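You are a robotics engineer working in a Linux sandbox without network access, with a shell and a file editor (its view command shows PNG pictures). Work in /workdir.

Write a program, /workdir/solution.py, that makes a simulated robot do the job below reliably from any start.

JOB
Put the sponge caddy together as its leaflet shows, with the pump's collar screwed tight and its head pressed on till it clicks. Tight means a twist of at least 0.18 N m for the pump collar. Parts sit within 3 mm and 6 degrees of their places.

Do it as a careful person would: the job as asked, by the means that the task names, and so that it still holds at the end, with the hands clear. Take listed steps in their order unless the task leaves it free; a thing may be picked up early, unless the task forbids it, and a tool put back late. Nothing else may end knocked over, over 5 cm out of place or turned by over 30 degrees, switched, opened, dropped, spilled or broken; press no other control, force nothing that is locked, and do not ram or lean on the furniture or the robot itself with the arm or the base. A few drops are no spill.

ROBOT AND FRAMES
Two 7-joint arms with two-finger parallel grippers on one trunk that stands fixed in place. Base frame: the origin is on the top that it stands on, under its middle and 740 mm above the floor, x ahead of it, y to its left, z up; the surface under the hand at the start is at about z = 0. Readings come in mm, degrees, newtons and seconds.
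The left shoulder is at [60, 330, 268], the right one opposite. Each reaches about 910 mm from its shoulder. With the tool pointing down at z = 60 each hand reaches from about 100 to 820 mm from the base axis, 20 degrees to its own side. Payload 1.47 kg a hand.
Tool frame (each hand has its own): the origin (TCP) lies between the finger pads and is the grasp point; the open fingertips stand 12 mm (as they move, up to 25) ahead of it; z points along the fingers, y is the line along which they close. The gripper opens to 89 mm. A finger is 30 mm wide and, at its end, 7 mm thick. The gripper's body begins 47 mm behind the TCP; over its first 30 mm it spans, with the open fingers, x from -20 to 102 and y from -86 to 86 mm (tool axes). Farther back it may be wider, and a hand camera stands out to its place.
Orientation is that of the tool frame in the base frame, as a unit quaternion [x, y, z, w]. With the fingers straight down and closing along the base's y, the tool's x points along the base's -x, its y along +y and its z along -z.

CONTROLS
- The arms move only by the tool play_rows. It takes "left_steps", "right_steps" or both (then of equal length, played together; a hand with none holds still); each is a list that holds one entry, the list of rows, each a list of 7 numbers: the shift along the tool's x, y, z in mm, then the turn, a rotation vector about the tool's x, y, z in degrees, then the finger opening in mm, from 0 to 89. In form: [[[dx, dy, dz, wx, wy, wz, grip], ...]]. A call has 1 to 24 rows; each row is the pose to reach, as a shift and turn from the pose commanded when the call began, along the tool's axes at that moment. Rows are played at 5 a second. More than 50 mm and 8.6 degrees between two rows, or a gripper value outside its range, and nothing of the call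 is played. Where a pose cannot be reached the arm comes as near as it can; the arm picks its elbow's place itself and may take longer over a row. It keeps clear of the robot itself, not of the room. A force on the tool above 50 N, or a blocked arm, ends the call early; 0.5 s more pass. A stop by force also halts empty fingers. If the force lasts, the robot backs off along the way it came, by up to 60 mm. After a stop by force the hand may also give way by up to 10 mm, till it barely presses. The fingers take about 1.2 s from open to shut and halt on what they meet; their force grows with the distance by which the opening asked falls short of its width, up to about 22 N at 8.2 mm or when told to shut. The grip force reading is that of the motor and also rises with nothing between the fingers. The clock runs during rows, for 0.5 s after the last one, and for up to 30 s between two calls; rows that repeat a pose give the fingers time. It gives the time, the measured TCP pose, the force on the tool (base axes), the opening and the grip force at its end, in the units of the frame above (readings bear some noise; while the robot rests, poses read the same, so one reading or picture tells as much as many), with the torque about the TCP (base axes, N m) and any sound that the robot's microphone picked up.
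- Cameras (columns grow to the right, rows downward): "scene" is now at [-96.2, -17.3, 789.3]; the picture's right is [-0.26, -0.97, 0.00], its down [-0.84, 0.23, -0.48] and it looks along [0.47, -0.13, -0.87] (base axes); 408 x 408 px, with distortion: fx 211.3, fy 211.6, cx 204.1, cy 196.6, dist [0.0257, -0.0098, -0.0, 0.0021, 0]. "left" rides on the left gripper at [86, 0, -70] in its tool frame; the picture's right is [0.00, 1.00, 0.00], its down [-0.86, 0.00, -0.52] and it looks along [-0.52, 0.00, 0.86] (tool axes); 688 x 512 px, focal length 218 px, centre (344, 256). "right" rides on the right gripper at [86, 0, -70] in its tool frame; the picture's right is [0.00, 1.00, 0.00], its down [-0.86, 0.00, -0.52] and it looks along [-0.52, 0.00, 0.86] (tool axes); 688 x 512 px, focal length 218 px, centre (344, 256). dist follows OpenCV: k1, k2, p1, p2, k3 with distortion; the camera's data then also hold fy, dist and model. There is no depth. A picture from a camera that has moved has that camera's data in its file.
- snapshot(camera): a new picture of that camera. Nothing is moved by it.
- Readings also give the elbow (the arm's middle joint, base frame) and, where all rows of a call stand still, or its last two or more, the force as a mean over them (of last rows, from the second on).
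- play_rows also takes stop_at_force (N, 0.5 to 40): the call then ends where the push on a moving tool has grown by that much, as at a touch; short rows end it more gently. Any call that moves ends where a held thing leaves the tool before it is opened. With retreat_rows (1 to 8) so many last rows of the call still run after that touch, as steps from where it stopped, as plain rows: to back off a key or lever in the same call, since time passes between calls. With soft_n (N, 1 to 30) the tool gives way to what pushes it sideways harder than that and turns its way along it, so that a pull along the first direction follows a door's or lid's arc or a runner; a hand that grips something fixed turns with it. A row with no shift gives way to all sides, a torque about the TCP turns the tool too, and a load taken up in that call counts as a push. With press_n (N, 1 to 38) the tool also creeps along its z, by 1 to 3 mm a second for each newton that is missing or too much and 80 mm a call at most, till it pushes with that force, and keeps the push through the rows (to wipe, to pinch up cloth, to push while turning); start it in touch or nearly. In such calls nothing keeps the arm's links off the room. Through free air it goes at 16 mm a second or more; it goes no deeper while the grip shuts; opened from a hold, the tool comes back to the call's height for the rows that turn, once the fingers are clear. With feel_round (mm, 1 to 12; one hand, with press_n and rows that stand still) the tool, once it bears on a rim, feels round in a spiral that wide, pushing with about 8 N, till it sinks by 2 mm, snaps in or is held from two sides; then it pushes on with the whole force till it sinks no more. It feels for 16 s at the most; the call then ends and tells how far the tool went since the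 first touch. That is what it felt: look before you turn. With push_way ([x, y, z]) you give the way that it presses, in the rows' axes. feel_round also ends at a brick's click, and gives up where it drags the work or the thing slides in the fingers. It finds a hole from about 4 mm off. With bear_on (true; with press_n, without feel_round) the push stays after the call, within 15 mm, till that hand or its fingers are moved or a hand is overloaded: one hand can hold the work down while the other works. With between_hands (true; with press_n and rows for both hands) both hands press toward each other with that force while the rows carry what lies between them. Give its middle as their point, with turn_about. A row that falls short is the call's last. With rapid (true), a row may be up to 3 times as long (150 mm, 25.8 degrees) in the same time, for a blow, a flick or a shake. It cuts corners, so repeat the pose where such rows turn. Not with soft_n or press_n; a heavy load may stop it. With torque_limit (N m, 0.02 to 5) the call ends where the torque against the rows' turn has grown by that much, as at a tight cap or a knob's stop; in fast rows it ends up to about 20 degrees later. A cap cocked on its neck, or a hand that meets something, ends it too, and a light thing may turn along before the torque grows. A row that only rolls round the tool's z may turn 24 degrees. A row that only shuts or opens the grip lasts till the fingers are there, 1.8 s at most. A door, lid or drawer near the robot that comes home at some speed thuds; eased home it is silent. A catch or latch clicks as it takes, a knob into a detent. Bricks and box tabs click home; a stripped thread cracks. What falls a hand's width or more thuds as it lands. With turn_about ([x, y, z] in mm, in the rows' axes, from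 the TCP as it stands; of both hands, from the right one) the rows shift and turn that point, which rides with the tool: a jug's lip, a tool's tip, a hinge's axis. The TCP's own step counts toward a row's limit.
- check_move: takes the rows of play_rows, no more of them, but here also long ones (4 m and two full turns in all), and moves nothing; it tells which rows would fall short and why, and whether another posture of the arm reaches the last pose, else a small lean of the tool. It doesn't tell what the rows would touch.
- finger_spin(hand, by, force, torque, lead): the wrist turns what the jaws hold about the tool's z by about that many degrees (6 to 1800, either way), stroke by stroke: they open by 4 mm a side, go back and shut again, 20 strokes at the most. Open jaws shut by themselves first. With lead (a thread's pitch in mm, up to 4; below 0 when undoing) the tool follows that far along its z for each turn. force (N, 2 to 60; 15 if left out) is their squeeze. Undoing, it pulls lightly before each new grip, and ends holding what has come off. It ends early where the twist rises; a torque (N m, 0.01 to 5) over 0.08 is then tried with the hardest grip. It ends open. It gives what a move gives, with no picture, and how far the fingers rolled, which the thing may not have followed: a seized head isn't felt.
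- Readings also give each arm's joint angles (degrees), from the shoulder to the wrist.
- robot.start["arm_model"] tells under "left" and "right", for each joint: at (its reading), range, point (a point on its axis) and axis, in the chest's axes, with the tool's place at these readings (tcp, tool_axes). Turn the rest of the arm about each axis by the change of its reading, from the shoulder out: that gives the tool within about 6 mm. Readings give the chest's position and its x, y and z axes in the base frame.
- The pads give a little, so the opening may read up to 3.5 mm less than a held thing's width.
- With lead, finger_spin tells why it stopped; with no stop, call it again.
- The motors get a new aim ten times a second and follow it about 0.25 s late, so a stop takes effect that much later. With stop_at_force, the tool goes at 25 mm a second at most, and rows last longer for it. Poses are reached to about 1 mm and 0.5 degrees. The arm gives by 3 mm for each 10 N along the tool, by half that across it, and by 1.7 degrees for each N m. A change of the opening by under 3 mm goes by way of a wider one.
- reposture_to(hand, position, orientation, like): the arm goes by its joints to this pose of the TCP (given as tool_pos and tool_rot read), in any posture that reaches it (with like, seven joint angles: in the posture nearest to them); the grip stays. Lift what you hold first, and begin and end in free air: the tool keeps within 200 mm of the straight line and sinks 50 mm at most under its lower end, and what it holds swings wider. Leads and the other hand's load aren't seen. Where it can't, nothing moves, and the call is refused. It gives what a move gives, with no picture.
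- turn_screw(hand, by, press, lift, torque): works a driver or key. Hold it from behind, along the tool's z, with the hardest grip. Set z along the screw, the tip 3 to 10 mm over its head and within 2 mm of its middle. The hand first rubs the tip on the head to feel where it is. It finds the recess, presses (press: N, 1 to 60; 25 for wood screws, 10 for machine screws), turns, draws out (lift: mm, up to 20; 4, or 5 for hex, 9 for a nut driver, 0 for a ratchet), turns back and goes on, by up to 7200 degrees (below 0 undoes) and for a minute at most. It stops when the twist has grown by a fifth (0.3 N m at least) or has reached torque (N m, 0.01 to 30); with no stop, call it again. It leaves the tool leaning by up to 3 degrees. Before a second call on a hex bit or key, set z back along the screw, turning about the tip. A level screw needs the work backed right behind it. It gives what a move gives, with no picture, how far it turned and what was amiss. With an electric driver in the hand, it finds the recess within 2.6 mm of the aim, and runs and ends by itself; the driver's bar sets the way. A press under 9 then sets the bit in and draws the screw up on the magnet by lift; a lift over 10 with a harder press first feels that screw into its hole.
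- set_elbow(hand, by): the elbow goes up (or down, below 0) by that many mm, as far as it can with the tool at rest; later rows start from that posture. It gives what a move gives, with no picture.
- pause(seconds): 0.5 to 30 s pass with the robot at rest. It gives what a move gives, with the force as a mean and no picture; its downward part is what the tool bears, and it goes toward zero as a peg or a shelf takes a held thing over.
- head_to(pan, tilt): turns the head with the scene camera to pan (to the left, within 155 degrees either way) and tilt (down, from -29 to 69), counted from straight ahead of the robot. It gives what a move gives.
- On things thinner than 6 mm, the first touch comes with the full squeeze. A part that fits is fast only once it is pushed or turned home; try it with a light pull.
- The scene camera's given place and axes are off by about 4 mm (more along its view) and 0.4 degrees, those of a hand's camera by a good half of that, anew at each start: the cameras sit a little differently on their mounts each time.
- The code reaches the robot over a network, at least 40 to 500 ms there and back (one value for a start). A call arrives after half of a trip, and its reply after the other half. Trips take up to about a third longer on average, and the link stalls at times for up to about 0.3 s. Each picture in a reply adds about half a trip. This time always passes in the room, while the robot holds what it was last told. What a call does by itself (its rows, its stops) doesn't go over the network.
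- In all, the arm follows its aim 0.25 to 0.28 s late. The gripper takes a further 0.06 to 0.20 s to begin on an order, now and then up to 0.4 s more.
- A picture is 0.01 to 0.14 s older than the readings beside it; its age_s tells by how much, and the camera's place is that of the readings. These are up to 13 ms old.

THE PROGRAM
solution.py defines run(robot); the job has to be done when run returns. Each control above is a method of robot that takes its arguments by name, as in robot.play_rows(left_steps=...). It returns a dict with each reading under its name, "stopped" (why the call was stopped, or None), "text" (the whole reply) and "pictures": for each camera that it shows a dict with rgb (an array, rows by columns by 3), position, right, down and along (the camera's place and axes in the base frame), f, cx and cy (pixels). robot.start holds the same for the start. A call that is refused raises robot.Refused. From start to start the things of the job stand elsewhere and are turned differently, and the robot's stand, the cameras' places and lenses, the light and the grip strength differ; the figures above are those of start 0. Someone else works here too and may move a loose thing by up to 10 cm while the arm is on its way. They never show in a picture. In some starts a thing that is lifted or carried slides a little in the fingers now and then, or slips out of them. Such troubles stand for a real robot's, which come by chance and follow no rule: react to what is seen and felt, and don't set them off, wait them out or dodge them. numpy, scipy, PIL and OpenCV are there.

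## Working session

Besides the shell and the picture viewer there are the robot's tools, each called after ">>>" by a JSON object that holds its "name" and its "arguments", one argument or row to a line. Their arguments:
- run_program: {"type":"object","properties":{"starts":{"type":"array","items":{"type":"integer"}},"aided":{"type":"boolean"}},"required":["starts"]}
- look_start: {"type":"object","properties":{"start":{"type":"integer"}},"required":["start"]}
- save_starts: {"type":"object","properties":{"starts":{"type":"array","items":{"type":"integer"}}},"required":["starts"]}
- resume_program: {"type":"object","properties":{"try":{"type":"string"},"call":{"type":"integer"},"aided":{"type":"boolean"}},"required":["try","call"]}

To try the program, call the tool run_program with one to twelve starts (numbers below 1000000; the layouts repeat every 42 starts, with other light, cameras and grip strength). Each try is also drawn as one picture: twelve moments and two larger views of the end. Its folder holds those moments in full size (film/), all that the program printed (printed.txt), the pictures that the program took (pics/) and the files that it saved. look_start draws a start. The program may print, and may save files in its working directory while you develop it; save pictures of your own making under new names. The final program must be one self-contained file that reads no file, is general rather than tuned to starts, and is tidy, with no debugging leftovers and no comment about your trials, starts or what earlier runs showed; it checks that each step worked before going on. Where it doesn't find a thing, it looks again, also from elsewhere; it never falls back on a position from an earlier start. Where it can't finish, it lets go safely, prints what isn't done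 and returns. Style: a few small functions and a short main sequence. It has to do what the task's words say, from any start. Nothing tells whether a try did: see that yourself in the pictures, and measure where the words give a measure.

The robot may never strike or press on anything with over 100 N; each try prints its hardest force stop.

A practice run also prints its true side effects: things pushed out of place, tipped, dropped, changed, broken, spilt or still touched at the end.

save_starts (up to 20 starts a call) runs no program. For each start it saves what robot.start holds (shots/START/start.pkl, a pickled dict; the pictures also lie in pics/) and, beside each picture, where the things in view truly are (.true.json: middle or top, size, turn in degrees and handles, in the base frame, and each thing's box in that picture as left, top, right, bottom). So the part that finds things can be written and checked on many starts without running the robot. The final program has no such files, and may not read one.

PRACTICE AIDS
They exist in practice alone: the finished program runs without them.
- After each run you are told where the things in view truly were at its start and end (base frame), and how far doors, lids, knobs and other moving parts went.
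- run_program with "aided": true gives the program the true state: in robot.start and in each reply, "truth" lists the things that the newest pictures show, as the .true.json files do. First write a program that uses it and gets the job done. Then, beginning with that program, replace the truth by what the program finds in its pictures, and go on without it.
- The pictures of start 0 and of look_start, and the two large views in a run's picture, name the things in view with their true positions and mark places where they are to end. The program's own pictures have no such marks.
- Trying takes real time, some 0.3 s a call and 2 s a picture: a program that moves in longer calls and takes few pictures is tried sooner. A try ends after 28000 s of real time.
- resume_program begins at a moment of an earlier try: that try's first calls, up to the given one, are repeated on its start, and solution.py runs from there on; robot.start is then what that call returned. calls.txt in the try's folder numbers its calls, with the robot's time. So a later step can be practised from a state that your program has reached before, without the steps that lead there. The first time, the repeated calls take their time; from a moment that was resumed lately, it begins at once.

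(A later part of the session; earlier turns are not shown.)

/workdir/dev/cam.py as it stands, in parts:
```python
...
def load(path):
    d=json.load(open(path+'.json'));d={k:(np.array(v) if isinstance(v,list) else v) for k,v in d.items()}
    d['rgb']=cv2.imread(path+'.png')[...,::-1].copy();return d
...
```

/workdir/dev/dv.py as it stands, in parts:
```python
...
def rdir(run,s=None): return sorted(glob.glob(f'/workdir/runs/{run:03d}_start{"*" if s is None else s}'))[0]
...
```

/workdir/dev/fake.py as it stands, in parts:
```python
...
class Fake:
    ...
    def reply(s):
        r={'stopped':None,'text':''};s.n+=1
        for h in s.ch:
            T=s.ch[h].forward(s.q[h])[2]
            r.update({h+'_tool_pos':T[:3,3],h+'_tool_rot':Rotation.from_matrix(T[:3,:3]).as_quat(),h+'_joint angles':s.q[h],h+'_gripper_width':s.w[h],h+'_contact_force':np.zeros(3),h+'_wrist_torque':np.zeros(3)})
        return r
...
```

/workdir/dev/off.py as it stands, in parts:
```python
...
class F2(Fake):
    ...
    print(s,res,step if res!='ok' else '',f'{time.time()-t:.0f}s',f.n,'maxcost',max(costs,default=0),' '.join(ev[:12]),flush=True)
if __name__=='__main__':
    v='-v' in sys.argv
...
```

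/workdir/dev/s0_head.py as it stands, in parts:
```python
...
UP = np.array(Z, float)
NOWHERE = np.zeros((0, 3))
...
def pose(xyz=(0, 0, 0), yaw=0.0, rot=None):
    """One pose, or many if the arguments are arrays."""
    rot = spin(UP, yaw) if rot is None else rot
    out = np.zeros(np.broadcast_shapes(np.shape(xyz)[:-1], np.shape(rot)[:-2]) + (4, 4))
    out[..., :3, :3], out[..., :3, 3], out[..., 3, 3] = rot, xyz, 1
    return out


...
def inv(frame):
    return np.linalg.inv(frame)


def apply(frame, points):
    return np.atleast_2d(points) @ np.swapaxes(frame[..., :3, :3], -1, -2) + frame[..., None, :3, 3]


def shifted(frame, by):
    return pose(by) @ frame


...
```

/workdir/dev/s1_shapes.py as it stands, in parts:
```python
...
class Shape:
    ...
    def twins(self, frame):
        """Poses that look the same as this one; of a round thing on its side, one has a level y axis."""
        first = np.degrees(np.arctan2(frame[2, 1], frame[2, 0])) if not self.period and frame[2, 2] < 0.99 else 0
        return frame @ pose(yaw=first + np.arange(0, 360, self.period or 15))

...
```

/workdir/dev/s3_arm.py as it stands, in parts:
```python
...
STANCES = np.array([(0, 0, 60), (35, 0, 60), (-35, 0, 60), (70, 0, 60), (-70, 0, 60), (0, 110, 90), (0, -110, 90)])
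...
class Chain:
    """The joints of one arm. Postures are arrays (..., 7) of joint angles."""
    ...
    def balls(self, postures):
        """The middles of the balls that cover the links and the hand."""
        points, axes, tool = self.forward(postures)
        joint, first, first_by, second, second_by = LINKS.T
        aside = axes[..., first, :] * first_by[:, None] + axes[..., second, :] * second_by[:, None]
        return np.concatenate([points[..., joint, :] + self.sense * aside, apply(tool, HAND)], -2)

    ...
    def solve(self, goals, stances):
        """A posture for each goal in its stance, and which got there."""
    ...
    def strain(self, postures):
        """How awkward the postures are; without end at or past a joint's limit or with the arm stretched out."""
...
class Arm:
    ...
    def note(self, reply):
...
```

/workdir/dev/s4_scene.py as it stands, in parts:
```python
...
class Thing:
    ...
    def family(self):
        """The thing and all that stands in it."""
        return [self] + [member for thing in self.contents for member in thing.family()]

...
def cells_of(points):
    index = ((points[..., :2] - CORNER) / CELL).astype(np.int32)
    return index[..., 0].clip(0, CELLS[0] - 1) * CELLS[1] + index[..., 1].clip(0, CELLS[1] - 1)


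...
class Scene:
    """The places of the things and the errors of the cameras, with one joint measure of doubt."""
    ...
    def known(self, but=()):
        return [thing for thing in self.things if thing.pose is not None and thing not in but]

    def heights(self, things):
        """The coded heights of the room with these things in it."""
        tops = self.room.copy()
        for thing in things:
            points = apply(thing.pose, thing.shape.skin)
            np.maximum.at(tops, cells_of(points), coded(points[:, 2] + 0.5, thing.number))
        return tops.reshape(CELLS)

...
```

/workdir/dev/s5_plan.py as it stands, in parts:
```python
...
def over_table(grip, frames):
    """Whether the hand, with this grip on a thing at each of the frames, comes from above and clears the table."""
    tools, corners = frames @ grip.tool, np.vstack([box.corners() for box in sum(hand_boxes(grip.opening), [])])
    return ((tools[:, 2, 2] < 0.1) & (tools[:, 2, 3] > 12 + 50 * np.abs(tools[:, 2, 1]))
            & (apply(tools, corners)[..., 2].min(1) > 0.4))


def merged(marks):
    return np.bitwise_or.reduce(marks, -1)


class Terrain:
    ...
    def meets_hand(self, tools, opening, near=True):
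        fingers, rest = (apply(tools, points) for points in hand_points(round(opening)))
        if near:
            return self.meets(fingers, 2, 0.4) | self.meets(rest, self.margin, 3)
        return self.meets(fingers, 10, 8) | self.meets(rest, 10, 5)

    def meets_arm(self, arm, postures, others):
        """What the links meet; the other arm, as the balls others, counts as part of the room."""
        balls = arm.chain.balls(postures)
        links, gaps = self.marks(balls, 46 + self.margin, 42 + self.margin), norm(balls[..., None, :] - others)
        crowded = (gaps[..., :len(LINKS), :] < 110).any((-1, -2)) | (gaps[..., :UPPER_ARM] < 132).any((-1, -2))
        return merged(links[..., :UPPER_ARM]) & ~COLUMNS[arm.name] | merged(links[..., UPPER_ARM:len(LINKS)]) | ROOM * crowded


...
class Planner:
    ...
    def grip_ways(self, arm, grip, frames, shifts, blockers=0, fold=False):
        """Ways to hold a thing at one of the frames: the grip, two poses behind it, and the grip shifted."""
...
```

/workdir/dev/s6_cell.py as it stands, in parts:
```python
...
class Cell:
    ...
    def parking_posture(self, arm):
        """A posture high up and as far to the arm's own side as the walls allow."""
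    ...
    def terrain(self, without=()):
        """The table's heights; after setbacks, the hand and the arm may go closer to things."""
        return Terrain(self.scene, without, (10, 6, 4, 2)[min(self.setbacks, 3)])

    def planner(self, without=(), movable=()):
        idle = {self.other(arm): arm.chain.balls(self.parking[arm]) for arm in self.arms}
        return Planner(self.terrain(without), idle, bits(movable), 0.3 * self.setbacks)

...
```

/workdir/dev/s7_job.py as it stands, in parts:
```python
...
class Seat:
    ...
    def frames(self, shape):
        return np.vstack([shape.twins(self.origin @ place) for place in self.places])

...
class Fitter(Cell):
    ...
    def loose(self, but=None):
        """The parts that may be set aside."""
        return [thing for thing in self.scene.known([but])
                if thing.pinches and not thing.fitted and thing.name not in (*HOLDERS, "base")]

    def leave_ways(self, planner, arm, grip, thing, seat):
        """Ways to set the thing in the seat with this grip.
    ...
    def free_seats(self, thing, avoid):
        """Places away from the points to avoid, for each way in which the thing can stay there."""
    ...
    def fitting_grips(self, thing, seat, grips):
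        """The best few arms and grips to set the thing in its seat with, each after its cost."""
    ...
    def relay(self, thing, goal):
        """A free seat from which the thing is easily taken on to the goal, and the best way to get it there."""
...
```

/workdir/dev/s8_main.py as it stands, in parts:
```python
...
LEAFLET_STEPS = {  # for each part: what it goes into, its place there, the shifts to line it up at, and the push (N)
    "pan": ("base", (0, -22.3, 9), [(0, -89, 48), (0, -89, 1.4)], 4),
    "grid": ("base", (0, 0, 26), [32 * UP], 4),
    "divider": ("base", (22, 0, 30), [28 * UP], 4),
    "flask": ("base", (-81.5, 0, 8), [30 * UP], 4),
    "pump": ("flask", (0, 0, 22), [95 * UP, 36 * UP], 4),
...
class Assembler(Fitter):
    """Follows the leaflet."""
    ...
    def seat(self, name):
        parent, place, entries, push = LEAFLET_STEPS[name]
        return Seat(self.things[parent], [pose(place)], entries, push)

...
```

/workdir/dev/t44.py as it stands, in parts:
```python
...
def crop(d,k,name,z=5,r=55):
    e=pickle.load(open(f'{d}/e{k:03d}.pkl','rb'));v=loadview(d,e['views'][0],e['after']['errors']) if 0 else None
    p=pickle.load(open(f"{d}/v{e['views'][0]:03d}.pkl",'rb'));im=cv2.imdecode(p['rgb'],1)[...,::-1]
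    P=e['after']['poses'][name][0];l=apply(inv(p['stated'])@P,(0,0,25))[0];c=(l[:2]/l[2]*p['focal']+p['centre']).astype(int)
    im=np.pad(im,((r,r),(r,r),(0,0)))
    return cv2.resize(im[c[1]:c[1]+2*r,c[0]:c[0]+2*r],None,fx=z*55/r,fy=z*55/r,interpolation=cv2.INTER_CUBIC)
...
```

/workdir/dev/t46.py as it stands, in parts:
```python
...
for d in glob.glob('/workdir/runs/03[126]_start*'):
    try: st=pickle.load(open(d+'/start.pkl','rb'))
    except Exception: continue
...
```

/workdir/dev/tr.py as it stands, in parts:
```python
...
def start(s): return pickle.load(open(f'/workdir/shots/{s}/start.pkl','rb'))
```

```bash
cd /workdir; cat dev/s1_shapes.py
```

```text
# ---------------------------------------------------------------- shapes

@dataclass
class Box:
    x: tuple
    y: tuple
    z: tuple

    def corners(self):
        return lattice(self.x, self.y, self.z)

    def holds(self, points):
        low, high = np.transpose([self.x, self.y, self.z])
        return np.all((points > low) & (points < high), -1)

    def skin(self, step):
        limits = [self.x, self.y, self.z]
        points = lattice(*[np.linspace(low, high, int(np.ceil((high - low) / step)) + 1) for low, high in limits])
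        return points[~self.holds(points)]

    def creases(self, step):
        limits = [self.x, self.y, self.z]
        for axis, way in enumerate(np.eye(3)):
            along = divide(*limits[axis], step)
            for corner in lattice(*[(0,) if k == axis else limits[k] for k in range(3)]):
                yield corner + along[:, None] * way, np.tile(way, (len(along), 1))

    def contours(self, eye, step):
        return ()


class Plate:
    """A flat body: a convex outline of (y, z) pairs, running anticlockwise, between two values of x."""

    def __init__(self, x, outline):
        self.faces = np.array([[(side, *point) for point in outline] for side in x], float)

    def corners(self):
        return self.faces.reshape(-1, 3)

    def holds(self, points):
        sides = np.roll(self.faces[0], -1, 0) - self.faces[0]
        within = np.all(np.cross(sides, points[..., None, :] - self.faces[0])[..., 0] > 0, -1)
        return within & (points[..., 0] > self.faces[0, 0, 0]) & (points[..., 0] < self.faces[1, 0, 0])

    def creases(self, step):
        for start, end in [*zip(self.corners(), np.roll(self.faces, -1, 1).reshape(-1, 3)), *zip(*self.faces)]:
            along = divide(0, norm(end - start), step)
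            yield start + along[:, None] * unit(end - start), np.tile(unit(end - start), (len(along), 1))

    def contours(self, eye, step):
        return ()


class Turned:
    """A turned body: an outline of (radius, height) pairs round the z axis of its frame."""

    def __init__(self, outline, frame=np.eye(4)):
        self.outline, self.frame = np.array(outline, float), frame

    def corners(self):
        radius, heights = self.outline[:, 0].max(), self.outline[:, 1]
        return apply(self.frame, lattice((-radius, radius), (-radius, radius), (heights.min(), heights.max())))

    def holds(self, points):
        local = apply(inv(self.frame), points)
        radius, height = np.hypot(local[..., 0], local[..., 1]), local[..., 2]
        inside = np.zeros(radius.shape, bool)
        for (r0, z0), (r1, z1) in zip(self.outline, np.roll(self.outline, -1, 0)):
            if z0 != z1:
                inside ^= ((z0 > height) != (z1 > height)) & (radius < r0 + (height - z0) * (r1 - r0) / (z1 - z0))
        return inside

    def creases(self, step):
        ways = unit(np.roll(self.outline, -1, 0) - self.outline)
        for (radius, height), bend in zip(self.outline, np.sum(ways * np.roll(ways, 1, 0), 1)):
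            if radius > 0 and bend < 0.8:
                a = divide(0, 2 * np.pi, min(step / radius, 0.4))
                ring = np.column_stack([radius * np.cos(a), radius * np.sin(a), np.full(len(a), height)])
                yield apply(self.frame, ring), unit(np.cross(UP, ring)) @ self.frame[:3, :3].T

    def contours(self, eye, step):
        """Where the sight lines from the eye graze the outside."""
        eye = apply(inv(self.frame), eye)[0]
        for start, end in zip(self.outline, self.outline[1:]):
            way = unit(end - start)
            if way[1] > 0.1:
                radius, height = (start + divide(0, norm(end - start), step)[:, None] * way).T
                cos = (start[0] + way[0] / way[1] * (eye[2] - start[1])) / max(np.hypot(*eye[:2]), 1e-6)
                for side in (-1, 1) if abs(cos) < 0.97 else ():
                    a = np.arctan2(eye[1], eye[0]) + side * np.arccos(cos)
                    out = np.array([np.cos(a), np.sin(a), 0])
                    yield (apply(self.frame, radius[:, None] * out + height[:, None] * UP),
                           np.tile(self.frame[:3, :3] @ (way[0] * out + way[1] * UP), (len(radius), 1)))


def joined(pieces):
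    pieces = list(pieces) or [(NOWHERE, NOWHERE)]
    return np.vstack([piece[0] for piece in pieces]), np.vstack([piece[1] for piece in pieces])


def rod(start, end, radius):
    way = np.subtract(end, start, dtype=float)
    return Turned([(0, 0), (radius, 0), (radius, norm(way)), (0, norm(way))], pose(start, rot=aligning(way, UP)))


def tube(x, y, inner, outer, z):
    return Turned([(inner, z[0]), (outer, z[0]), (outer, z[1]), (inner, z[1])], pose((x, y, 0)))


class Shape:
    """A rigid thing made of solids. It looks the same after a turn by period about z (0: after any).

    Its first paint is the one at the point mark. When it has fallen over, one of the directions lies is up.
    Let go at the angle leans, it settles upright."""

    def __init__(self, paints, solids, period=360, mark=None, lies=(), leans=0):
        self.paints, self.solids, self.period = tuple(paints.split()), solids, period
        self.lies, self.leans = lies, leans
        corners = np.vstack([solid.corners() for solid in solids])
        self.low, self.high = corners.min(0), corners.max(0)
        self.middle, self.size = (self.low + self.high) / 2, self.high - self.low
        self.mark = self.middle if mark is None else np.array(mark, float)
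        self.step = np.clip(self.size.max() / 30, 2, 4)
        self.sketched = {}

    def twin(self, frame, like):
        """Of the poses that look the same as this one, the one nearest to like."""
        turn = yaw_of(inv(frame) @ like)
        return frame @ pose(yaw=turn - wrap(turn, self.period) if self.period else turn)

    def twins(self, frame):
        """Poses that look the same as this one; of a round thing on its side, one has a level y axis."""
        first = np.degrees(np.arctan2(frame[2, 1], frame[2, 0])) if not self.period and frame[2, 2] < 0.99 else 0
        return frame @ pose(yaw=first + np.arange(0, 360, self.period or 15))

    def holds(self, points):
        return np.any([solid.holds(points) for solid in self.solids], 0)

    @cached_property
    def cells(self):
        """Which cubic millimetres are filled, with an empty border."""
        cells = np.zeros(np.ceil(self.size).astype(int) + 2, bool)
        for solid in self.solids:
            corners = solid.corners() - self.low + 1
            block = tuple(slice(int(a), int(np.ceil(b))) for a, b in zip(corners.min(0), corners.max(0)))
            cells[block] |= solid.holds(np.moveaxis(np.mgrid[block], 0, -1) + self.low - 0.499)
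        return cells

    @cached_property
    def core(self):
        return ndimage.minimum_filter(self.cells, 3)

    @cached_property
    def filling(self):
        return np.argwhere(self.cells) + self.low - 0.5

    @cached_property
    def skin(self):
        return thinned(np.argwhere(self.cells & ~self.core) + self.low - 0.5, 1.4)

    @cached_property
    def hull(self):
        """A few points that stand for the whole thing when it is checked against obstacles."""
        return thinned(np.vstack([self.creases[0], self.skin]), np.clip(self.size.max() / 12, 6, 12))

    @cached_property
    def creases(self):
        """Points on the sharp edges and the edges' directions there."""
        points, ways = joined(crease for solid in self.solids for crease in solid.creases(self.step))
        first = np.where(np.abs(ways[:, 2:]) > 0.9, (1.0, 0, 0), unit(np.cross(ways, UP)))
        second = np.cross(ways, first)
        around = np.radians(np.arange(15, 360, 30))
        filled = sum(self.holds(points + 0.3 * (np.cos(a) * first + np.sin(a) * second)) * 1 for a in around)
        sharp = (filled > 0) & (filled < 12) & (filled != 6)
        return points[sharp], ways[sharp]

    def lying(self, up):
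        """The pose on a table with this direction up."""
        return pose((0, 0, -min(np.vstack([self.creases[0], self.skin]) @ unit(np.array(up)))), rot=aligning(UP, up))

    @cached_property
    def rests(self):
        """The poses in which the thing can be on a table, upright first."""
        return [np.eye(4)] + [self.lying(up) for up in self.lies]

    @cached_property
    def leanings(self):
        ups = spin(UP, np.arange(0, self.period or 1, 90)) @ spin(Y, self.leans) @ UP
        return [self.lying(up) for up in ups if self.leans]

    def edges(self, eye):
        """The edge points that can be seen from the eye (in the shape's frame), and their directions."""
        points, ways = joined([self.creases, *(line for solid in self.solids for line in solid.contours(eye, self.step))])
        seen = ~self.hides(points, eye)
        return points[seen], ways[seen]

    def hides(self, points, eye):
        """Whether the shape lies between each point and the eye."""
        ways = unit(eye - points) + 1e-9
        cuts = np.sort([(self.low - points) / ways, (self.high - points) / ways], 0)
        near, far = np.maximum(cuts[0].max(1), 0.5), np.minimum(cuts[1].min(1), norm(eye - points))
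        hidden = near < far
        if hidden.any():
            along = np.linspace(near[hidden], far[hidden], int((far - near).max()) + 2).T
            samples = points[hidden, None] + along[..., None] * ways[hidden, None]
            index = tuple(np.moveaxis((samples - self.low + 1).astype(int), -1, 0))
            deep = self.core[index].any(1)
            unsure = self.cells[index] & ~deep[:, None]
            unsure[unsure] = self.holds(samples[unsure])
            hidden[hidden] = deep | unsure.any(1)
        return hidden

    def sketch(self, direction):
        """How it looks from one of DIRECTIONS: points on edges, a step along them, inside and just outside."""
        if direction not in self.sketched:
            eye = self.middle + 300 * DIRECTIONS[direction]
            points, ways = self.edges(eye)
            aside = 4 * unit(np.cross(ways, eye - points))
            beside = np.vstack([points + aside, points - aside])
            outside = beside[~self.hides(2 * beside - eye, eye)]
            self.sketched[direction] = np.vstack([some(points, EDGES), some(points + ways, EDGES),
                                                  some(self.filling, PATCHES), some(outside, PATCHES)], dtype="f4")
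        return self.sketched[direction]


EDGES, PATCHES = 64, 28
SIDE, TOP = (1, 0, 0), (0, 0, -1)
DIRECTIONS = unit(Box((-1, 1), (-1, 1), (-1, 1)).skin(0.4))

BASE = Shape("cream", [
    Box((-113.6, 113.6), (-50.1, 51), (2.3, 7.6)),
    *[Box(x, (-50.1, 50.1), (7.6, 54)) for x in ((-48.9, -43.2), (43.2, 48.9))],
    *[Box(x, (-50.1, 36), (7.6, 26.5)) for x in ((-43.2, -39.1), (39.1, 43.2))],
    *[Box(x, y, (low, 54)) for x in ((-43.2, 19.3), (24.7, 43.2)) for y, low in (((36, 50.1), 7.6), ((-50.1, -36), 26.1))],
    Box((19.3, 24.7), (41.3, 50.1), (7.6, 54)), Box((19.3, 24.7), (-50.1, -41.3), (26.1, 54)),
    Box((19.3, 24.7), (36, 41.3), (7.6, 30)), Box((19.3, 24.7), (-41.3, -36), (26.1, 30)),
    *[Turned([(26.9, 7.6), (31, 7.6), (31, 35.8), (28.5, 35.8), (26.9, 34.3)], pose((x, 0, 0))) for x in (-81.5, 81.5)],
    *[tube(x, 40.6, 4.8, 8.5, (7.6, 36)) for x in (-98, 98)]])
PAN = Shape("slate", [
    Box((-38.1, 38.1), (-28.7, 55), (0.7, 3.2)), Box((-35.1, 35.1), (52.7, 55), (3.2, 12.7)),
    *[Box(x, (-28.7, 55), (3.2, 12.7)) for x in ((-38.1, -35.1), (35.1, 38.1))], Box((-37.5, 37.5), (55, 56.5), (2.4, 10.9)),
    Box((-43.8, 43.8), (-32.6, -28.7), (0.7, 20.8)), Box((-6.7, 6.7), (-56, -32.6), (1.2, 18.8))],
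    mark=(0, 12, 8), lies=[(0, -0.09, -1)], leans=60)
GRID = Shape("steel slate", [Box((-42, 42), (-35, 35), (0, 3.7)), Box((-5.2, 5.2), (-11, 11), (3.7, 31.9))], 180,
             mark=(0, 0, 3), lies=[(0, -0.78, -0.63), (0.62, 0, -0.78)], leans=55)
DIVIDER = Shape("teal", [Plate((-2, 2), [(38, 0), (40, 2), (40, 44), (34, 50), (-34, 50), (-40, 44), (-40, 2), (-38, 0)])],
                180, lies=[SIDE])
FLASK = Shape("amber", [Turned([(0, 0), (24.5, 0), (26, 1.5), (26, 85.5), (22, 91.5), (13.5, 96.5), (13.5, 111.8),
                                (10.2, 111.8), (10.2, 90), (0, 90)])], 0, lies=[SIDE])
PUMP = Shape("white", [Turned([(0, 0), (2.5, 0), (2.5, 59), (4, 59), (7.9, 63), (7.9, 90), (13, 90), (13, 92.4), (7.9, 92.4),
                               (7.9, 109.4), (3.9, 109.4), (3.9, 131.7), (0, 131.7)])], 0,
             mark=(0, 0, 90), lies=[(1, 0, 0.11)])
COLLAR = Shape("black", [Turned([(14.4, 0), (17.5, 0), (17.5, 17.6), (16.8, 19), (8.5, 19), (8.5, 16.5), (14.4, 16.5)])], 0,
               lies=[SIDE, TOP], leans=30)
HEAD = Shape("black", [Turned([(3.9, 0), (11.4, 0), (11.4, 13.5), (13.2, 13.5), (13.2, 19.8), (0, 21), (0, 12), (3.9, 12)]),
                       rod((12, 0, 17), (40, 0, 17), 3.4)], mark=(0, 0, 12),
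             lies=[(-0.25, 0.96, 0.16), (-0.25, -0.96, 0.16), TOP], leans=20)
POT = Shape("teal", [Turned([(0, 0), (25.9, 0), (25.9, 47.8), (22.8, 47.8), (22.8, 4), (0, 4)])], 0, lies=[SIDE, TOP])
BRUSH = Shape("wood bristle", [Turned([(0, 0), (19.6, 0), (19, 25.5), (20.4, 25.5), (20.4, 36), (11, 44), (10.6, 50),
                                       (12.8, 56), (15.9, 61), (15.9, 73), (14.6, 76), (12, 78.2), (7, 79.6), (0, 80)])],
              0, lies=[(1, 0, -0.07)])
RAIL = Shape("teal steel", [*[rod((x, 0, 0), (x, 0, 120), 4) for x in (-98, 98)],
                            *[rod((x * 98, 0, 120), (x * 83, 0, 135), 4) for x in (-1, 1)],
                            rod((-83, 0, 135), (83, 0, 135), 4), rod((-30, 0, 135), (30, 0, 135), 7)], 180,
             mark=(0, 0, 135), lies=[(0, 1, 0.02)])
RAIL_BLOCK = Shape("wood", [Box((-120, 120), (-30, 30), (0, 34))], 180)
DIVIDER_BLOCK = Shape("wood", [Box((-24, 24), (-30, 30), (0, 22))], 180)
PUMP_STAND = Shape("wood", [Turned([(0, 0), (30, 0), (30, 8), (19.5, 10), (19.5, 100), (9, 100), (9, 8), (0, 8)])], 0)
LEAFLET = Shape("white", [Box((-210, 210), (-2, 2), (0, 302))], lies=[(0, -0.49, 0.87)])
TRAY = Shape("red", [Box((-68, 68), (-50, 50), (0, 22))], 180)


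def fingertip(opening):
    """How far the fingertips stand ahead of the grasp point."""
    return np.sqrt(55 ** 2 - (opening / 2 - 8.5) ** 2) - 29.7


def hand_boxes(opening):
    """The fingers, and the rest of the hand, as boxes in the tool frame."""
    half, tip = opening / 2, fingertip(opening)

    def pair(x, y, z):
        return [Box(x, y, z), Box(x, (-y[1], -y[0]), z)]

    return (pair((-15, 15), (half, half + 7), (tip - 39, tip))
            + pair((-10, 10), (half + 7, half + 13), (tip - 40, tip - 9))
            + pair((-16, 16), (half + 2, half + 24), (tip - 58, tip - 39)),
            pair((-16, 16), (max(half - 12, 0), half + 42), (-90, tip - 56))
            + [Box((-22, 22), (-45, 45), (-77, -47)), Box((-40, 40), (-55, 55), (-130, -62)),
               Box((-78, -40), (-20, 20), (-112, -72))])


CAMERA_BOX = Box((40, 116), (-23, 23), (-115, -55))
```

```bash
cd /workdir/dev; ls ../runs/038_start112/e*.pkl | tail -2; cat > t51.py <<'EOF'
"""planner on a recorded state: t51.py run start event part"""
from off import *
import off
def load_state(run,s,k):
    d=rdir(run,s);st=pickle.load(open(d+'/start.pkl','rb'));e=pickle.load(open(f'{d}/e{k:03d}.pkl','rb'))['after']
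    f=F2(s%42);f.start=st;f.ch={h:Chain(st,h) for h in f.ch};f.s=s;f.held={}
    cell=Assembler(f);cell.scene=Scene(cell.arms,list(cell.things.values()),e['mat']);cell.parking={a:cell.parking_posture(a) for a in cell.arms}
    for n,(p,fit) in e['poses'].items():
        t=cell.things[n];t.pose,t.fitted=p,fit
        if fit and n in LEAFLET_STEPS: t.seat=cell.seat(n);t.seat.parent.contents+=(t,)
    for a in cell.arms: f.q[a.name]=cell.parking[a];a.parked=True
    r=f.reply()
    for a in cell.arms: a.note(r)
    return cell
def draw(cell,th):
    tops=cell.scene.heights(cell.scene.known())//32/2
    im=cv2.applyColorMap(np.uint8(np.clip(tops*1.6,0,255)),cv2.COLORMAP_TURBO);im[tops==0]=235
    for p in apply(th.pose,th.shape.skin): im.reshape(-1,3)[cells_of(p)]=(255,0,255)
    im=im[200:600,120:700][::-1,::-1];cv2.imwrite('a.png',cv2.resize(im,None,fx=2,fy=2,interpolation=cv2.INTER_NEAREST))
if __name__=='__main__':
    cell=load_state(*map(int,sys.argv[1:4]));th=cell.things[sys.argv[4]];draw(cell,th)
    goal=cell.seat(th.name);planner=cell.planner(th.family(),cell.loose(th))
    names={t.bit:t.name for t in cell.things.values()};names.update({1:'room',2:'colL',4:'colR'})
    for g in th.grips:
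        if not g.firm: continue
        ok=over_table(g,th.shape.twins(th.pose))
        fr=goal.frames(th.shape);up=over_table(g,fr)
        if not ok.any() or not up.any(): continue
        tools=(fr@g.tool)[:,None];lines=np.concatenate([tools,tools@pose([(0,0,-35),(0,0,-70)]),shifted(tools,[28*UP,48*UP])],1)
        met=merged(planner.terrain.meets_hand(lines,g.opening))
        print(g.width,g.tool[:3,3].round(),g.tool[:3,2].round(2),g.tool[:3,0].round(2),[[n for b,n in names.items() if m&b] for m in met],
          [(a.name[0],round(w.cost,1)) for a in cell.arms for w in cell.leave_ways(planner,a,g,th,goal)[:1]],
          [(a.name[0],round(w.cost,1)) for a in cell.arms for w in planner.grip_ways(a,g,th.shape.twins(th.pose),[40*UP])[:1]])
EOF
k=$(ls ../runs/038_start112/e*.pkl | wc -l); python3 t51.py 38 112 $((k-1)) divider
```

```text
../runs/038_start112/e057.pkl
../runs/038_start112/e058.pkl
80 [20.  0. 48.] [-0.5   0.   -0.87] [-0.87  0.    0.5 ] [[], []] [('r', np.float64(1.2))] []
80 [20.  0. 53.] [-0.5   0.   -0.87] [-0.87  0.    0.5 ] [[], []] [('r', np.float64(1.1))] []
80 [-21.   0.  42.] [ 0.71  0.   -0.71] [-0.71  0.   -0.71] [['base'], ['base']] [] []
80 [21.  0. 42.] [-0.71  0.   -0.71] [-0.71  0.    0.71] [['base'], ['base']] [] []
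80 [-21.   0.  47.] [ 0.71  0.   -0.71] [-0.71  0.   -0.71] [['base'], []] [] []
80 [21.  0. 47.] [-0.71  0.   -0.71] [-0.71  0.    0.71] [[], []] [('r', np.float64(1.9))] []
80 [-20.   0.  37.] [ 0.87  0.   -0.5 ] [-0.5   0.   -0.87] [['base'], ['base', 'room']] [] []
80 [20.  0. 37.] [-0.87  0.   -0.5 ] [-0.5   0.    0.87] [['base'], ['base']] [] []
80 [-20.   0.  42.] [ 0.87  0.   -0.5 ] [-0.5   0.   -0.87] [['base'], ['base', 'room']] [] []
80 [20.  0. 42.] [-0.87  0.   -0.5 ] [-0.5   0.    0.87] [['base'], ['base']] [] []
80 [-18.   0.  31.] [ 0.97  0.   -0.26] [-0.26  0.   -0.97] [['base', 'room'], ['base', 'room']] [] []
80 [18.  0. 31.] [-0.97  0.   -0.26] [-0.26  0.    0.97] [['base'], ['base']] [] []
80 [-18.   0.  36.] [ 0.97  0.   -0.26] [-0.26  0.   -0.97] [['base', 'room'], ['base', 'room']] [] []
80 [18.  0. 36.] [-0.97  0.   -0.26] [-0.26  0.    0.97] [['base'], ['base']] [] []
80 [-15.   0.  42.] [ 1.  0. -0.] [-0.  0. -1.] [['base', 'room'], ['base', 'room']] [] []
80 [-15.   0.  47.] [ 1.  0. -0.] [-0.  0. -1.] [['base', 'room'], ['base', 'room']] [] []
```

View /workdir/dev/a.png

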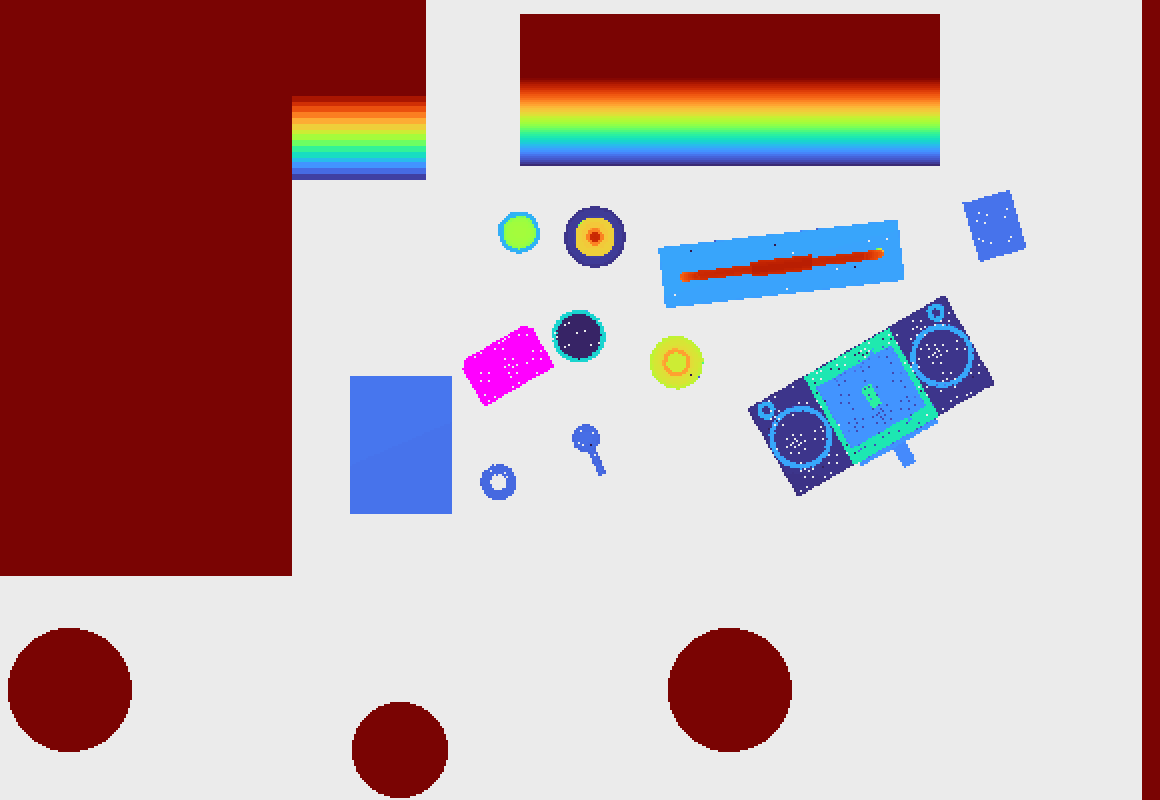

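```bash
cd /workdir/dev; cat > t52.py <<'EOF'
from t51 import *
cell=load_state(38,112,58);th=cell.things['divider'];goal=cell.seat('divider')
planner=cell.planner(th.family(),cell.loose(th))
names={t.bit:t.name for t in cell.things.values()};names.update({1:'room',2:'colL',4:'colR'})
print(cell.scene.mat[:2,3])
for seat in cell.free_seats(th,NOWHERE):
    frames=seat.frames(th.shape)
    print('seat',len(frames),np.unique(apply(frames,th.shape.middle)[:,0].round(),axis=0).tolist())
    grips=[g for g in th.grips if over_table(g,th.shape.twins(frames[0])).any()]
    for c,a,g in cell.fitting_grips(th,goal,grips):
        ws=planner.grip_ways(a,g,frames,[40*UP])
        print(' ',round(c,1),a.name,g.width,g.tool[:3,3].round(),len(ws),over_table(g,frames).sum(),[(round(w.cost,1),(w.tools[0]@inv(g.tool))[:2,3].round().tolist()) for w in ws[:4]])
print(cell.relay(th,goal))
EOF
python3 t52.py
```

```text
[ 394.5 -392. ]
seat 2 [[524.0, -595.0, 30.0]]
  1.0 right 4 [ 0.  0. 60.] 2 2 [(np.float64(0.2), [524.0, -595.0]), (np.float64(0.4), [524.0, -595.0])]
  1.8 right 4 [ 0. -5. 59.] 2 2 [(np.float64(0.5), [524.0, -595.0]), (np.float64(0.7), [524.0, -595.0])]
  1.9 right 4 [ 0.  5. 59.] 1 2 [(np.float64(0.6), [524.0, -595.0])]
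seat 192 [[183.0, -165.0, 2.0], [189.0, -225.0, 2.0], [257.0, -291.0, 2.0], [323.0, -209.0, 2.0], [325.0, -149.0, 2.0], [349.0, -119.0, 2.0], [385.0, -149.0, 2.0], [447.0, -109.0, 2.0]]
  4.4 right 80 [20.  0. 53.] 0 96 []
  4.5 right 80 [20.  0. 48.] 0 96 []
  5.7 right 80 [21.  0. 47.] 0 96 []
None
```

```bash
cd /workdir/dev; cat >> t52.py <<'EOF'
from collections import Counter
for c,a,g in cell.fitting_grips(th,goal,grips):
    up=over_table(g,frames);fr=frames[up]
    tools=(fr@g.tool)[:,None];lines=np.concatenate([tools,tools@pose([(0,0,-35),(0,0,-70)]),shifted(tools,[40*UP])],1)
    met=merged(planner.terrain.meets_hand(lines,g.opening))
    print(tools[0,0].round(2))
    print(Counter(tuple(n for b,n in names.items() if m&b) for m in met).most_common(8))
    ok=met&~planner.movable==0
    ch=np.repeat(np.flatnonzero(ok),len(STANCES));stn=np.tile(STANCES,(ok.sum(),1))
    q,there=a.chain.solve(lines[ch,0],stn);s=a.chain.strain(q)
    print('hand ok',ok.sum(),'there',there.sum(),'finite',(there&np.isfinite(s)).sum())
    good=there&np.isfinite(s)
    m=planner.terrain.meets_arm(a,q[good],planner.idle[a])
    print(Counter(tuple(n for b,n in names.items() if x&b) for x in m).most_common(8))
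    print(a.chain.balls(q[good][0]).round()[-10:])
EOF
python3 t52.py | tail -62
```

```text
[ 394.5 -392. ]
seat 2 [[524.0, -595.0, 30.0]]
  1.0 right 4 [ 0.  0. 60.] 2 2 [(np.float64(0.2), [524.0, -595.0]), (np.float64(0.4), [524.0, -595.0])]
  1.8 right 4 [ 0. -5. 59.] 2 2 [(np.float64(0.5), [524.0, -595.0]), (np.float64(0.7), [524.0, -595.0])]
  1.9 right 4 [ 0.  5. 59.] 1 2 [(np.float64(0.6), [524.0, -595.0])]
seat 192 [[183.0, -165.0, 2.0], [189.0, -225.0, 2.0], [257.0, -291.0, 2.0], [323.0, -209.0, 2.0], [325.0, -149.0, 2.0], [349.0, -119.0, 2.0], [385.0, -149.0, 2.0], [447.0, -109.0, 2.0]]
  4.4 right 80 [20.  0. 53.] 0 96 []
  4.5 right 80 [20.  0. 48.] 0 96 []
  5.7 right 80 [21.  0. 47.] 0 96 []
None
[[  -0.5     0.      0.87  155.18]
 [   0.      1.      0.   -165.  ]
 [  -0.87    0.     -0.5    21.88]
 [   0.      0.      0.      1.  ]]
[(('room', 'colR'), 12), (('tray', 'collar', 'room'), 10), (('room',), 9), (('tray', 'room'), 6), (('flask', 'pot', 'head', 'room'), 5), (('flask', 'head', 'room'), 3), (('tray', 'collar', 'head', 'room'), 3), (('collar', 'head', 'room'), 3)]
hand ok 0 there 0 finite 0
[]Traceback (most recent call last):
  File "/workdir/dev/t52.py", line 28, in <module>
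    print(a.chain.balls(q[good][0]).round()[-10:])
                        ~~~~~~~^^^
IndexError: index 0 is out of bounds for axis 0 with size 0
```

```bash
cd /workdir; grep -n "w 0.0\|w 0.[0-9] \|w 50\.\|w 49\.[0-9]" runs/038_start112/trace.txt | cut -c1-60 | tail -22; n=$(grep -n "w 0.0" runs/038_start112/trace.txt | head -1 | cut -d: -f1); sed -n "$((n-5)),$((n+2))p" runs/038_start112/trace.txt | cut -c1-210; echo; n=$(grep -n "w 0.0" runs/038_start112/trace.txt | tail -1 | cut -d: -f1); sed -n "$((n-5)),$((n+2))p" runs/038_start112/trace.txt | cut -c1-210; grep -n "divider" runs/038_start112/printed.txt | cut -c1-200 | sed -n '8,60p'
```

```text
191:260 l play  1 [0.0, -0.0, 0.0, 0.0, 0.0, -0.0, 0.0] -> [
192:261 l play  6 [-19.4, -0.0, -72.6, 0.0, -0.0, -0.1, 0.0]
193:262 l repo  1 [] -> [389.4, -98.6, 100.0] F [0.0, -0.7, 
194:263 l play  4 [11.3, 0.5, 43.5, -0.1, -0.1, 0.0, 0.0] ->
195:265 l play {'stop_at_force': 5} 8 [6.0, 0.0, 18.7, -0.0,
196:267 l play  3 [0.5, -0.0, -0.2, 0.1, -0.0, 0.1, 0.0] -> 
197:268 l play {'stop_at_force': 3} 6 [3.2, -0.2, 11.9, 0.1,
208:281 r play  1 [-0.0, 0.0, 0.0, 0.0, 0.0, 0.0, 0.0] -> [3
209:282 r play  5 [-0.1, -0.3, -60.4, 0.1, -0.1, 0.0, 0.0] -
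210:283 r repo  1 [] -> [337.3, -121.1, 82.0] F [-0.4, -0.6,
211:284 r play  4 [0.2, -0.2, 30.0, -0.0, -0.0, -0.0, 0.0] -
212:286 r play {'stop_at_force': 5} 8 [0.4, -0.1, 19.2, 0.1,
213:288 r play  3 [0.0, 0.2, -0.5, -0.2, 0.0, -0.0, 0.0] -> 
214:289 r play {'stop_at_force': 3} 6 [-0.1, -0.0, 12.4, -0.
221:298 r play  1 [-0.0, 0.0, -0.0, 0.0, -0.0, -0.0, 0.0] ->
222:299 r play  5 [-15.7, -0.1, -58.2, -0.1, -0.1, -0.1, 0.0
223:300 r repo  1 [] -> [389.7, -114.8, 84.9] F [0.1, -0.2, 
224:301 r play  3 [8.3, -0.2, 28.6, 0.0, 0.2, -0.1, 0.0] -> 
225:303 r play {'stop_at_force': 5} 8 [5.3, 0.1, 18.2, 0.0, 
226:305 r play  3 [0.0, 0.1, 0.3, -0.1, 0.2, -0.1, 0.0] -> [
227:306 r play {'stop_at_force': 3} 6 [3.1, 0.0, 12.1, -0.0,
234:315 r play  1 [0.0, -0.0, 0.0, -0.0, -0.0, -0.0, 0.0] ->
239 r play  1 [-0.0, 0.0, 0.0, 0.0, 0.0, 0.0, 62.0] -> [362.2, -96.2, 87.9] F [0.5, -1.0, -0.1] T [0.02, 0.05, 0.0] w 61.9 q [38, 8, 3, 131, -7, 57, -15] 
240 r repo  1 [] -> [323.5, -104.6, 93.7] F [0.1, -0.8, -0.6] T [-0.01, -0.01, 0.0] w 61.9 q [38, -10, 3, 152, 1, 37, -110] 
241 r play  3 [0.4, 0.5, -0.3, 0.1, -0.1, 0.1, 62.0] -> [322.9, -103.8, 94.0] F [-0.5, 0.2, -0.2] T [0.04, 0.0, 0.01] w 61.9 q [38, -10, 3, 152, 1, 37, -110] 
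243 r play  3 [-0.3, 0.2, 35.0, -0.0, -0.0, 0.1, 62.0] -> [323.6, -103.4, 58.7] F [0.5, 0.5, -0.4] T [-0.02, 0.01, -0.01] w 61.9 q [38, -4, 3, 154, 1, 30, -110] 
244 r play {'stop_at_force': 5} 9 [-0.1, -0.1, 34.9, -0.0, -0.0, 0.0, 62.0] -> [323.7, -103.1, 24.6] F [0.1, -0.2, -0.3] T [0.0, 0.04, -0.02] w 61.9 q [38, 3, 3, 154, 0, 23, -109] 
245 r play  1 [0.0, 0.0, 0.0, -0.0, -0.0, -0.0, 0.0] -> [325.0, -102.0, 28.6] F [-0.5, 0.1, -0.6] T [0.0, -0.05, 0.04] w 0.0 q [38, 2, 3, 154, -1, 23, -108] {'stopped': 'stopped in row 1 (right hand): the held 
246 r play  1 [0.0, 0.0, 0.0, -0.0, -0.0, -0.0, 62.0] -> [324.7, -102.4, 28.0] F [0.5, 0.5, -0.7] T [-0.04, 0.0, 0.03] w 62.0 q [38, 3, 3, 154, -1, 23, -108] 
247 r play  7 [0.0, -0.3, -69.6, -0.0, -0.0, -0.0, 62.0] -> [324.2, -102.4, 97.1] F [-0.8, 0.0, 0.5] T [0.03, -0.01, -0.02] w 62.0 q [38, -10, 3, 152, 0, 38, -109] 

308 r play  7 [0.0, 0.0, -69.9, 0.0, -0.0, 0.0, 56.0] -> [380.5, -97.7, 95.5] F [-0.2, -1.5, 0.3] T [0.02, -0.02, 0.0] w 55.7 q [37, 1, 6, 140, -21, 44, -62] 
310 r repo  1 [] -> [385.6, -106.6, 93.4] F [0.7, -0.9, -0.1] T [-0.01, 0.01, 0.01] w 55.7 q [75, -2, -41, 143, -2, 38, -85] 
311 r play  3 [-0.1, -0.1, -0.6, -0.1, 0.1, 0.3, 56.0] -> [386.0, -106.5, 94.6] F [0.0, -0.3, -0.3] T [-0.01, 0.02, 0.02] w 55.7 q [75, -2, -41, 143, -2, 38, -84] 
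313 r play  3 [0.2, -0.2, 35.2, 0.0, 0.0, -0.2, 56.0] -> [386.1, -106.5, 59.1] F [0.4, -0.4, -0.2] T [-0.03, 0.02, 0.01] w 55.7 q [74, 5, -39, 144, 6, 32, -90] 
314 r play {'stop_at_force': 5} 10 [0.1, -0.2, 35.0, -0.0, 0.0, -0.1, 56.0] -> [385.6, -106.8, 24.6] F [0.3, -0.4, 0.1] T [-0.01, 0.05, -0.01] w 55.7 q [71, 12, -35, 144, 16, 26, -97] 
315 r play  1 [0.0, -0.0, 0.0, -0.0, -0.0, -0.0, 0.0] -> [386.7, -106.4, 28.5] F [-2.5, -1.4, 9.4] T [-0.07, 0.08, -0.01] w 0.0 q [71, 12, -35, 144, 15, 27, -96] {'stopped': 'stopped in row 1 (right hand): the 
316 r play  1 [0.0, 0.0, 0.0, 0.0, 0.0, 0.0, 56.0] -> [386.5, -105.6, 28.3] F [0.0, 0.7, 0.3] T [-0.03, 0.0, 0.03] w 55.4 q [71, 12, -35, 144, 14, 27, -96] 
317 r play  7 [0.7, 0.3, -69.9, 0.1, -0.2, -0.1, 56.0] -> [386.0, -105.7, 97.9] F [0.7, 0.1, 0.2] T [0.02, -0.01, 0.0] w 55.4 q [73, -2, -38, 142, -2, 39, -84] 
98:the divider slipped out of the fingers; trying again
99:[39]    divider 0.33 fit 0.30 [0.37 0.33] 0 [623. -77.  30.] [0. 0. 1.]
100:    divider 0.58 fit 0.61 [0.63 0.61] 0 [ 475. -560.    2.] [ 0.65 -0.76 -0.  ]
101:    divider 0.16 fit 0.28 [0.14 0.03] 0.02 [ 370. -486.   57.] [-0.11  0.12  0.99]
102:    divider 0.18 fit 0.27 [0.23 0.05] 0.02 [ 366. -472.   70.] [-0.12  0.23  0.97]
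103:    divider 0.20 fit 0.29 [0.24 0.04] 0.02 [ 364. -473.   44.] [-0.11  0.4   0.91]
104:    divider 0.57 fit 0.64 [0.64 0.61] 0.03 [ 475. -561.    1.] [ 0.65 -0.76  0.04]
105:    divider 0.54 fit 0.60 [0.61 0.58] 0.03 [ 475. -561.    2.] [-0.65  0.76 -0.04]
106:    divider 0.57 fit 0.64 [0.64 0.61] 0.03 [ 475. -561.    1.] [ 0.65 -0.76  0.04]
107:    divider 0.57 fit 0.64 [0.64 0.61] 0.03 [ 475. -561.    1.] [ 0.65 -0.76  0.05]
108:    divider 0.54 fit 0.60 [0.61 0.58] 0.03 [ 475. -561.    2.] [-0.65  0.76 -0.04]
109:    divider 0.54 fit 0.60 [0.61 0.57] 0.03 [ 475. -560.    2.] [-0.65  0.76 -0.06]
110:    divider 0.55 fit 0.57 [0.6  0.58] 0 [ 475. -560.    2.] [-0.65  0.76  0.  ]
111:    divider 0.54 fit 0.61 [0.61 0.58] 0.03 [ 475. -561.    1.] [-0.65  0.76 -0.04]
112:    divider 0.54 fit 0.60 [0.61 0.58] 0.03 [ 475. -561.    2.] [-0.65  0.76 -0.04]
113:set aside divider
114:plan divider table right grip 4.8 cost 5.8 (15, [-31, 30, 0, 111, 6, 53, 14], 0) (15, [39, 13, 0, 138, -8, 43, -15], 0)
115:[40]  track divider worth 0.73 [0.55 0.45] score 0.55 [-0.2 -0.5 -0. ] [-0.  -0.   0.1] 
116:gripped divider 80.0 [-0.7  1.1  2.5]
117:[41]  track divider worth 0.88 [0.7] score 0.57 [0.1 0.2 0.2] [-0.1  1.  -0. ] 
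118:[42]  track divider worth 0.88 [0.71] score 0.53 [-0.2  0.   0.3] [-0.   0.7  0. ] 
119:insert divider [0.3 0.2 0.4] [-0.4  0.7  0.1] True 
120:[43]  track divider worth 1.00 [0.57 0.44] score 0.76 [ 0.3  0.  -0. ] [-0.  -0.  -0.1] 
121:the divider could not be taken to its seat from where it lay; trying again
122:set aside divider
123:plan divider table right grip 2.3 cost 3.3 (0, [41, 3, 0, 154, 0, 22, -109], 0) (0, [33, 19, 0, 131, 0, 30, -57], 0)
124:[44]  track divider worth 1.00 [0.7] score 0.80 [ 0.2  0.  -0. ] [ 0.   0.  -0.2] 
125:gripped divider 0.0 [-0.5  0.1 -0.6]
126:the fingers did not get hold of the divider; trying again
127:set aside divider
128:plan divider table left grip 2.3 cost 3.5 (0, [59, 26, 0, 120, 0, 34, -151], 0) (0, [73, 27, 0, 117, 0, 35, 73], 0)
129:[45]  track divider worth 1.00 [0.26 0.53 0.5 ] score 0.80 [ -5.1 -11.5   0. ] [ 0.  -0.1  3.5] 
130:the divider could not be taken to its seat from where it lay; trying again
131:set aside divider
132:plan divider table left grip 2.8 cost 4.0 (15, [58, 27, 0, 121, -23, 20, -127], 0) (15, [56, 38, 0, 97, -10, 58, -28], 0)
133:[46]  track divider worth 1.00 [0.78] score 0.81 [-0.1 -0.1 -0. ] [-0.  -0.  -0.3] 
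134:gripped divider 50.0 [-0.3 -0.3  0.4]
135:[47]  track divider worth 0.69 [0.67] score 0.66 [-0.3 -0.1  0.2] [-0.  -0.5 -0.1] 
136:[48]  track divider worth 0.58 [0.68] score 0.65 [-0.5 -0.1  0.3] [ 0.   0.  -0.1] 
137:insert divider [-0.1 -0.1 -0.4] [0.5 0.4 0. ] True 
138:[49]  track divider worth 0.83 [0.69] score 0.74 [ 0.1 -0.6 -0. ] [0. 0. 0.] 
139:the divider could not be taken to its seat from where it lay; trying again
140:set aside divider
141:plan divider table right grip 2.3 cost 4.0 (0, [34, 10, 0, 144, 0, 25, 124], 0) (0, [37, 3, 0, 154, 0, 22, 97], 0)
142:[50]  track divider worth 0.86 [0.72] score 0.65 [-0.2 -0.7 -0. ] [0.  0.  0.3] 
143:gripped divider 49.8 [ 0.2 -0.4  0.1]
144:[51]  track divider worth 0.75 [0.66] score 0.73 [-0.6  0.2  0. ] [-0.1 -0.6  0.1] 
145:[52]  track divider worth 0.77 [0.69] score 0.74 [ 0.1 -0.3  0.4] [ 0.1  0.  -0. ] 
146:insert divider [ 0.6  0.6 -0.2] [-0.2 -0.4  0.2] True 
147:[53]  track divider worth 1.00 [0.71] score 0.84 [ 0.2  1.  -0. ] [ 0.   0.  -0.2] 
148:the divider could not be taken to its seat from where it lay; trying again
149:set aside divider
150:plan divider table right grip 2.8 cost 4.5 (15, [41, 5, 0, 151, -29, 31, -53], 0) (15, [33, 18, 0, 132, -27, 34, -64], 0)
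```

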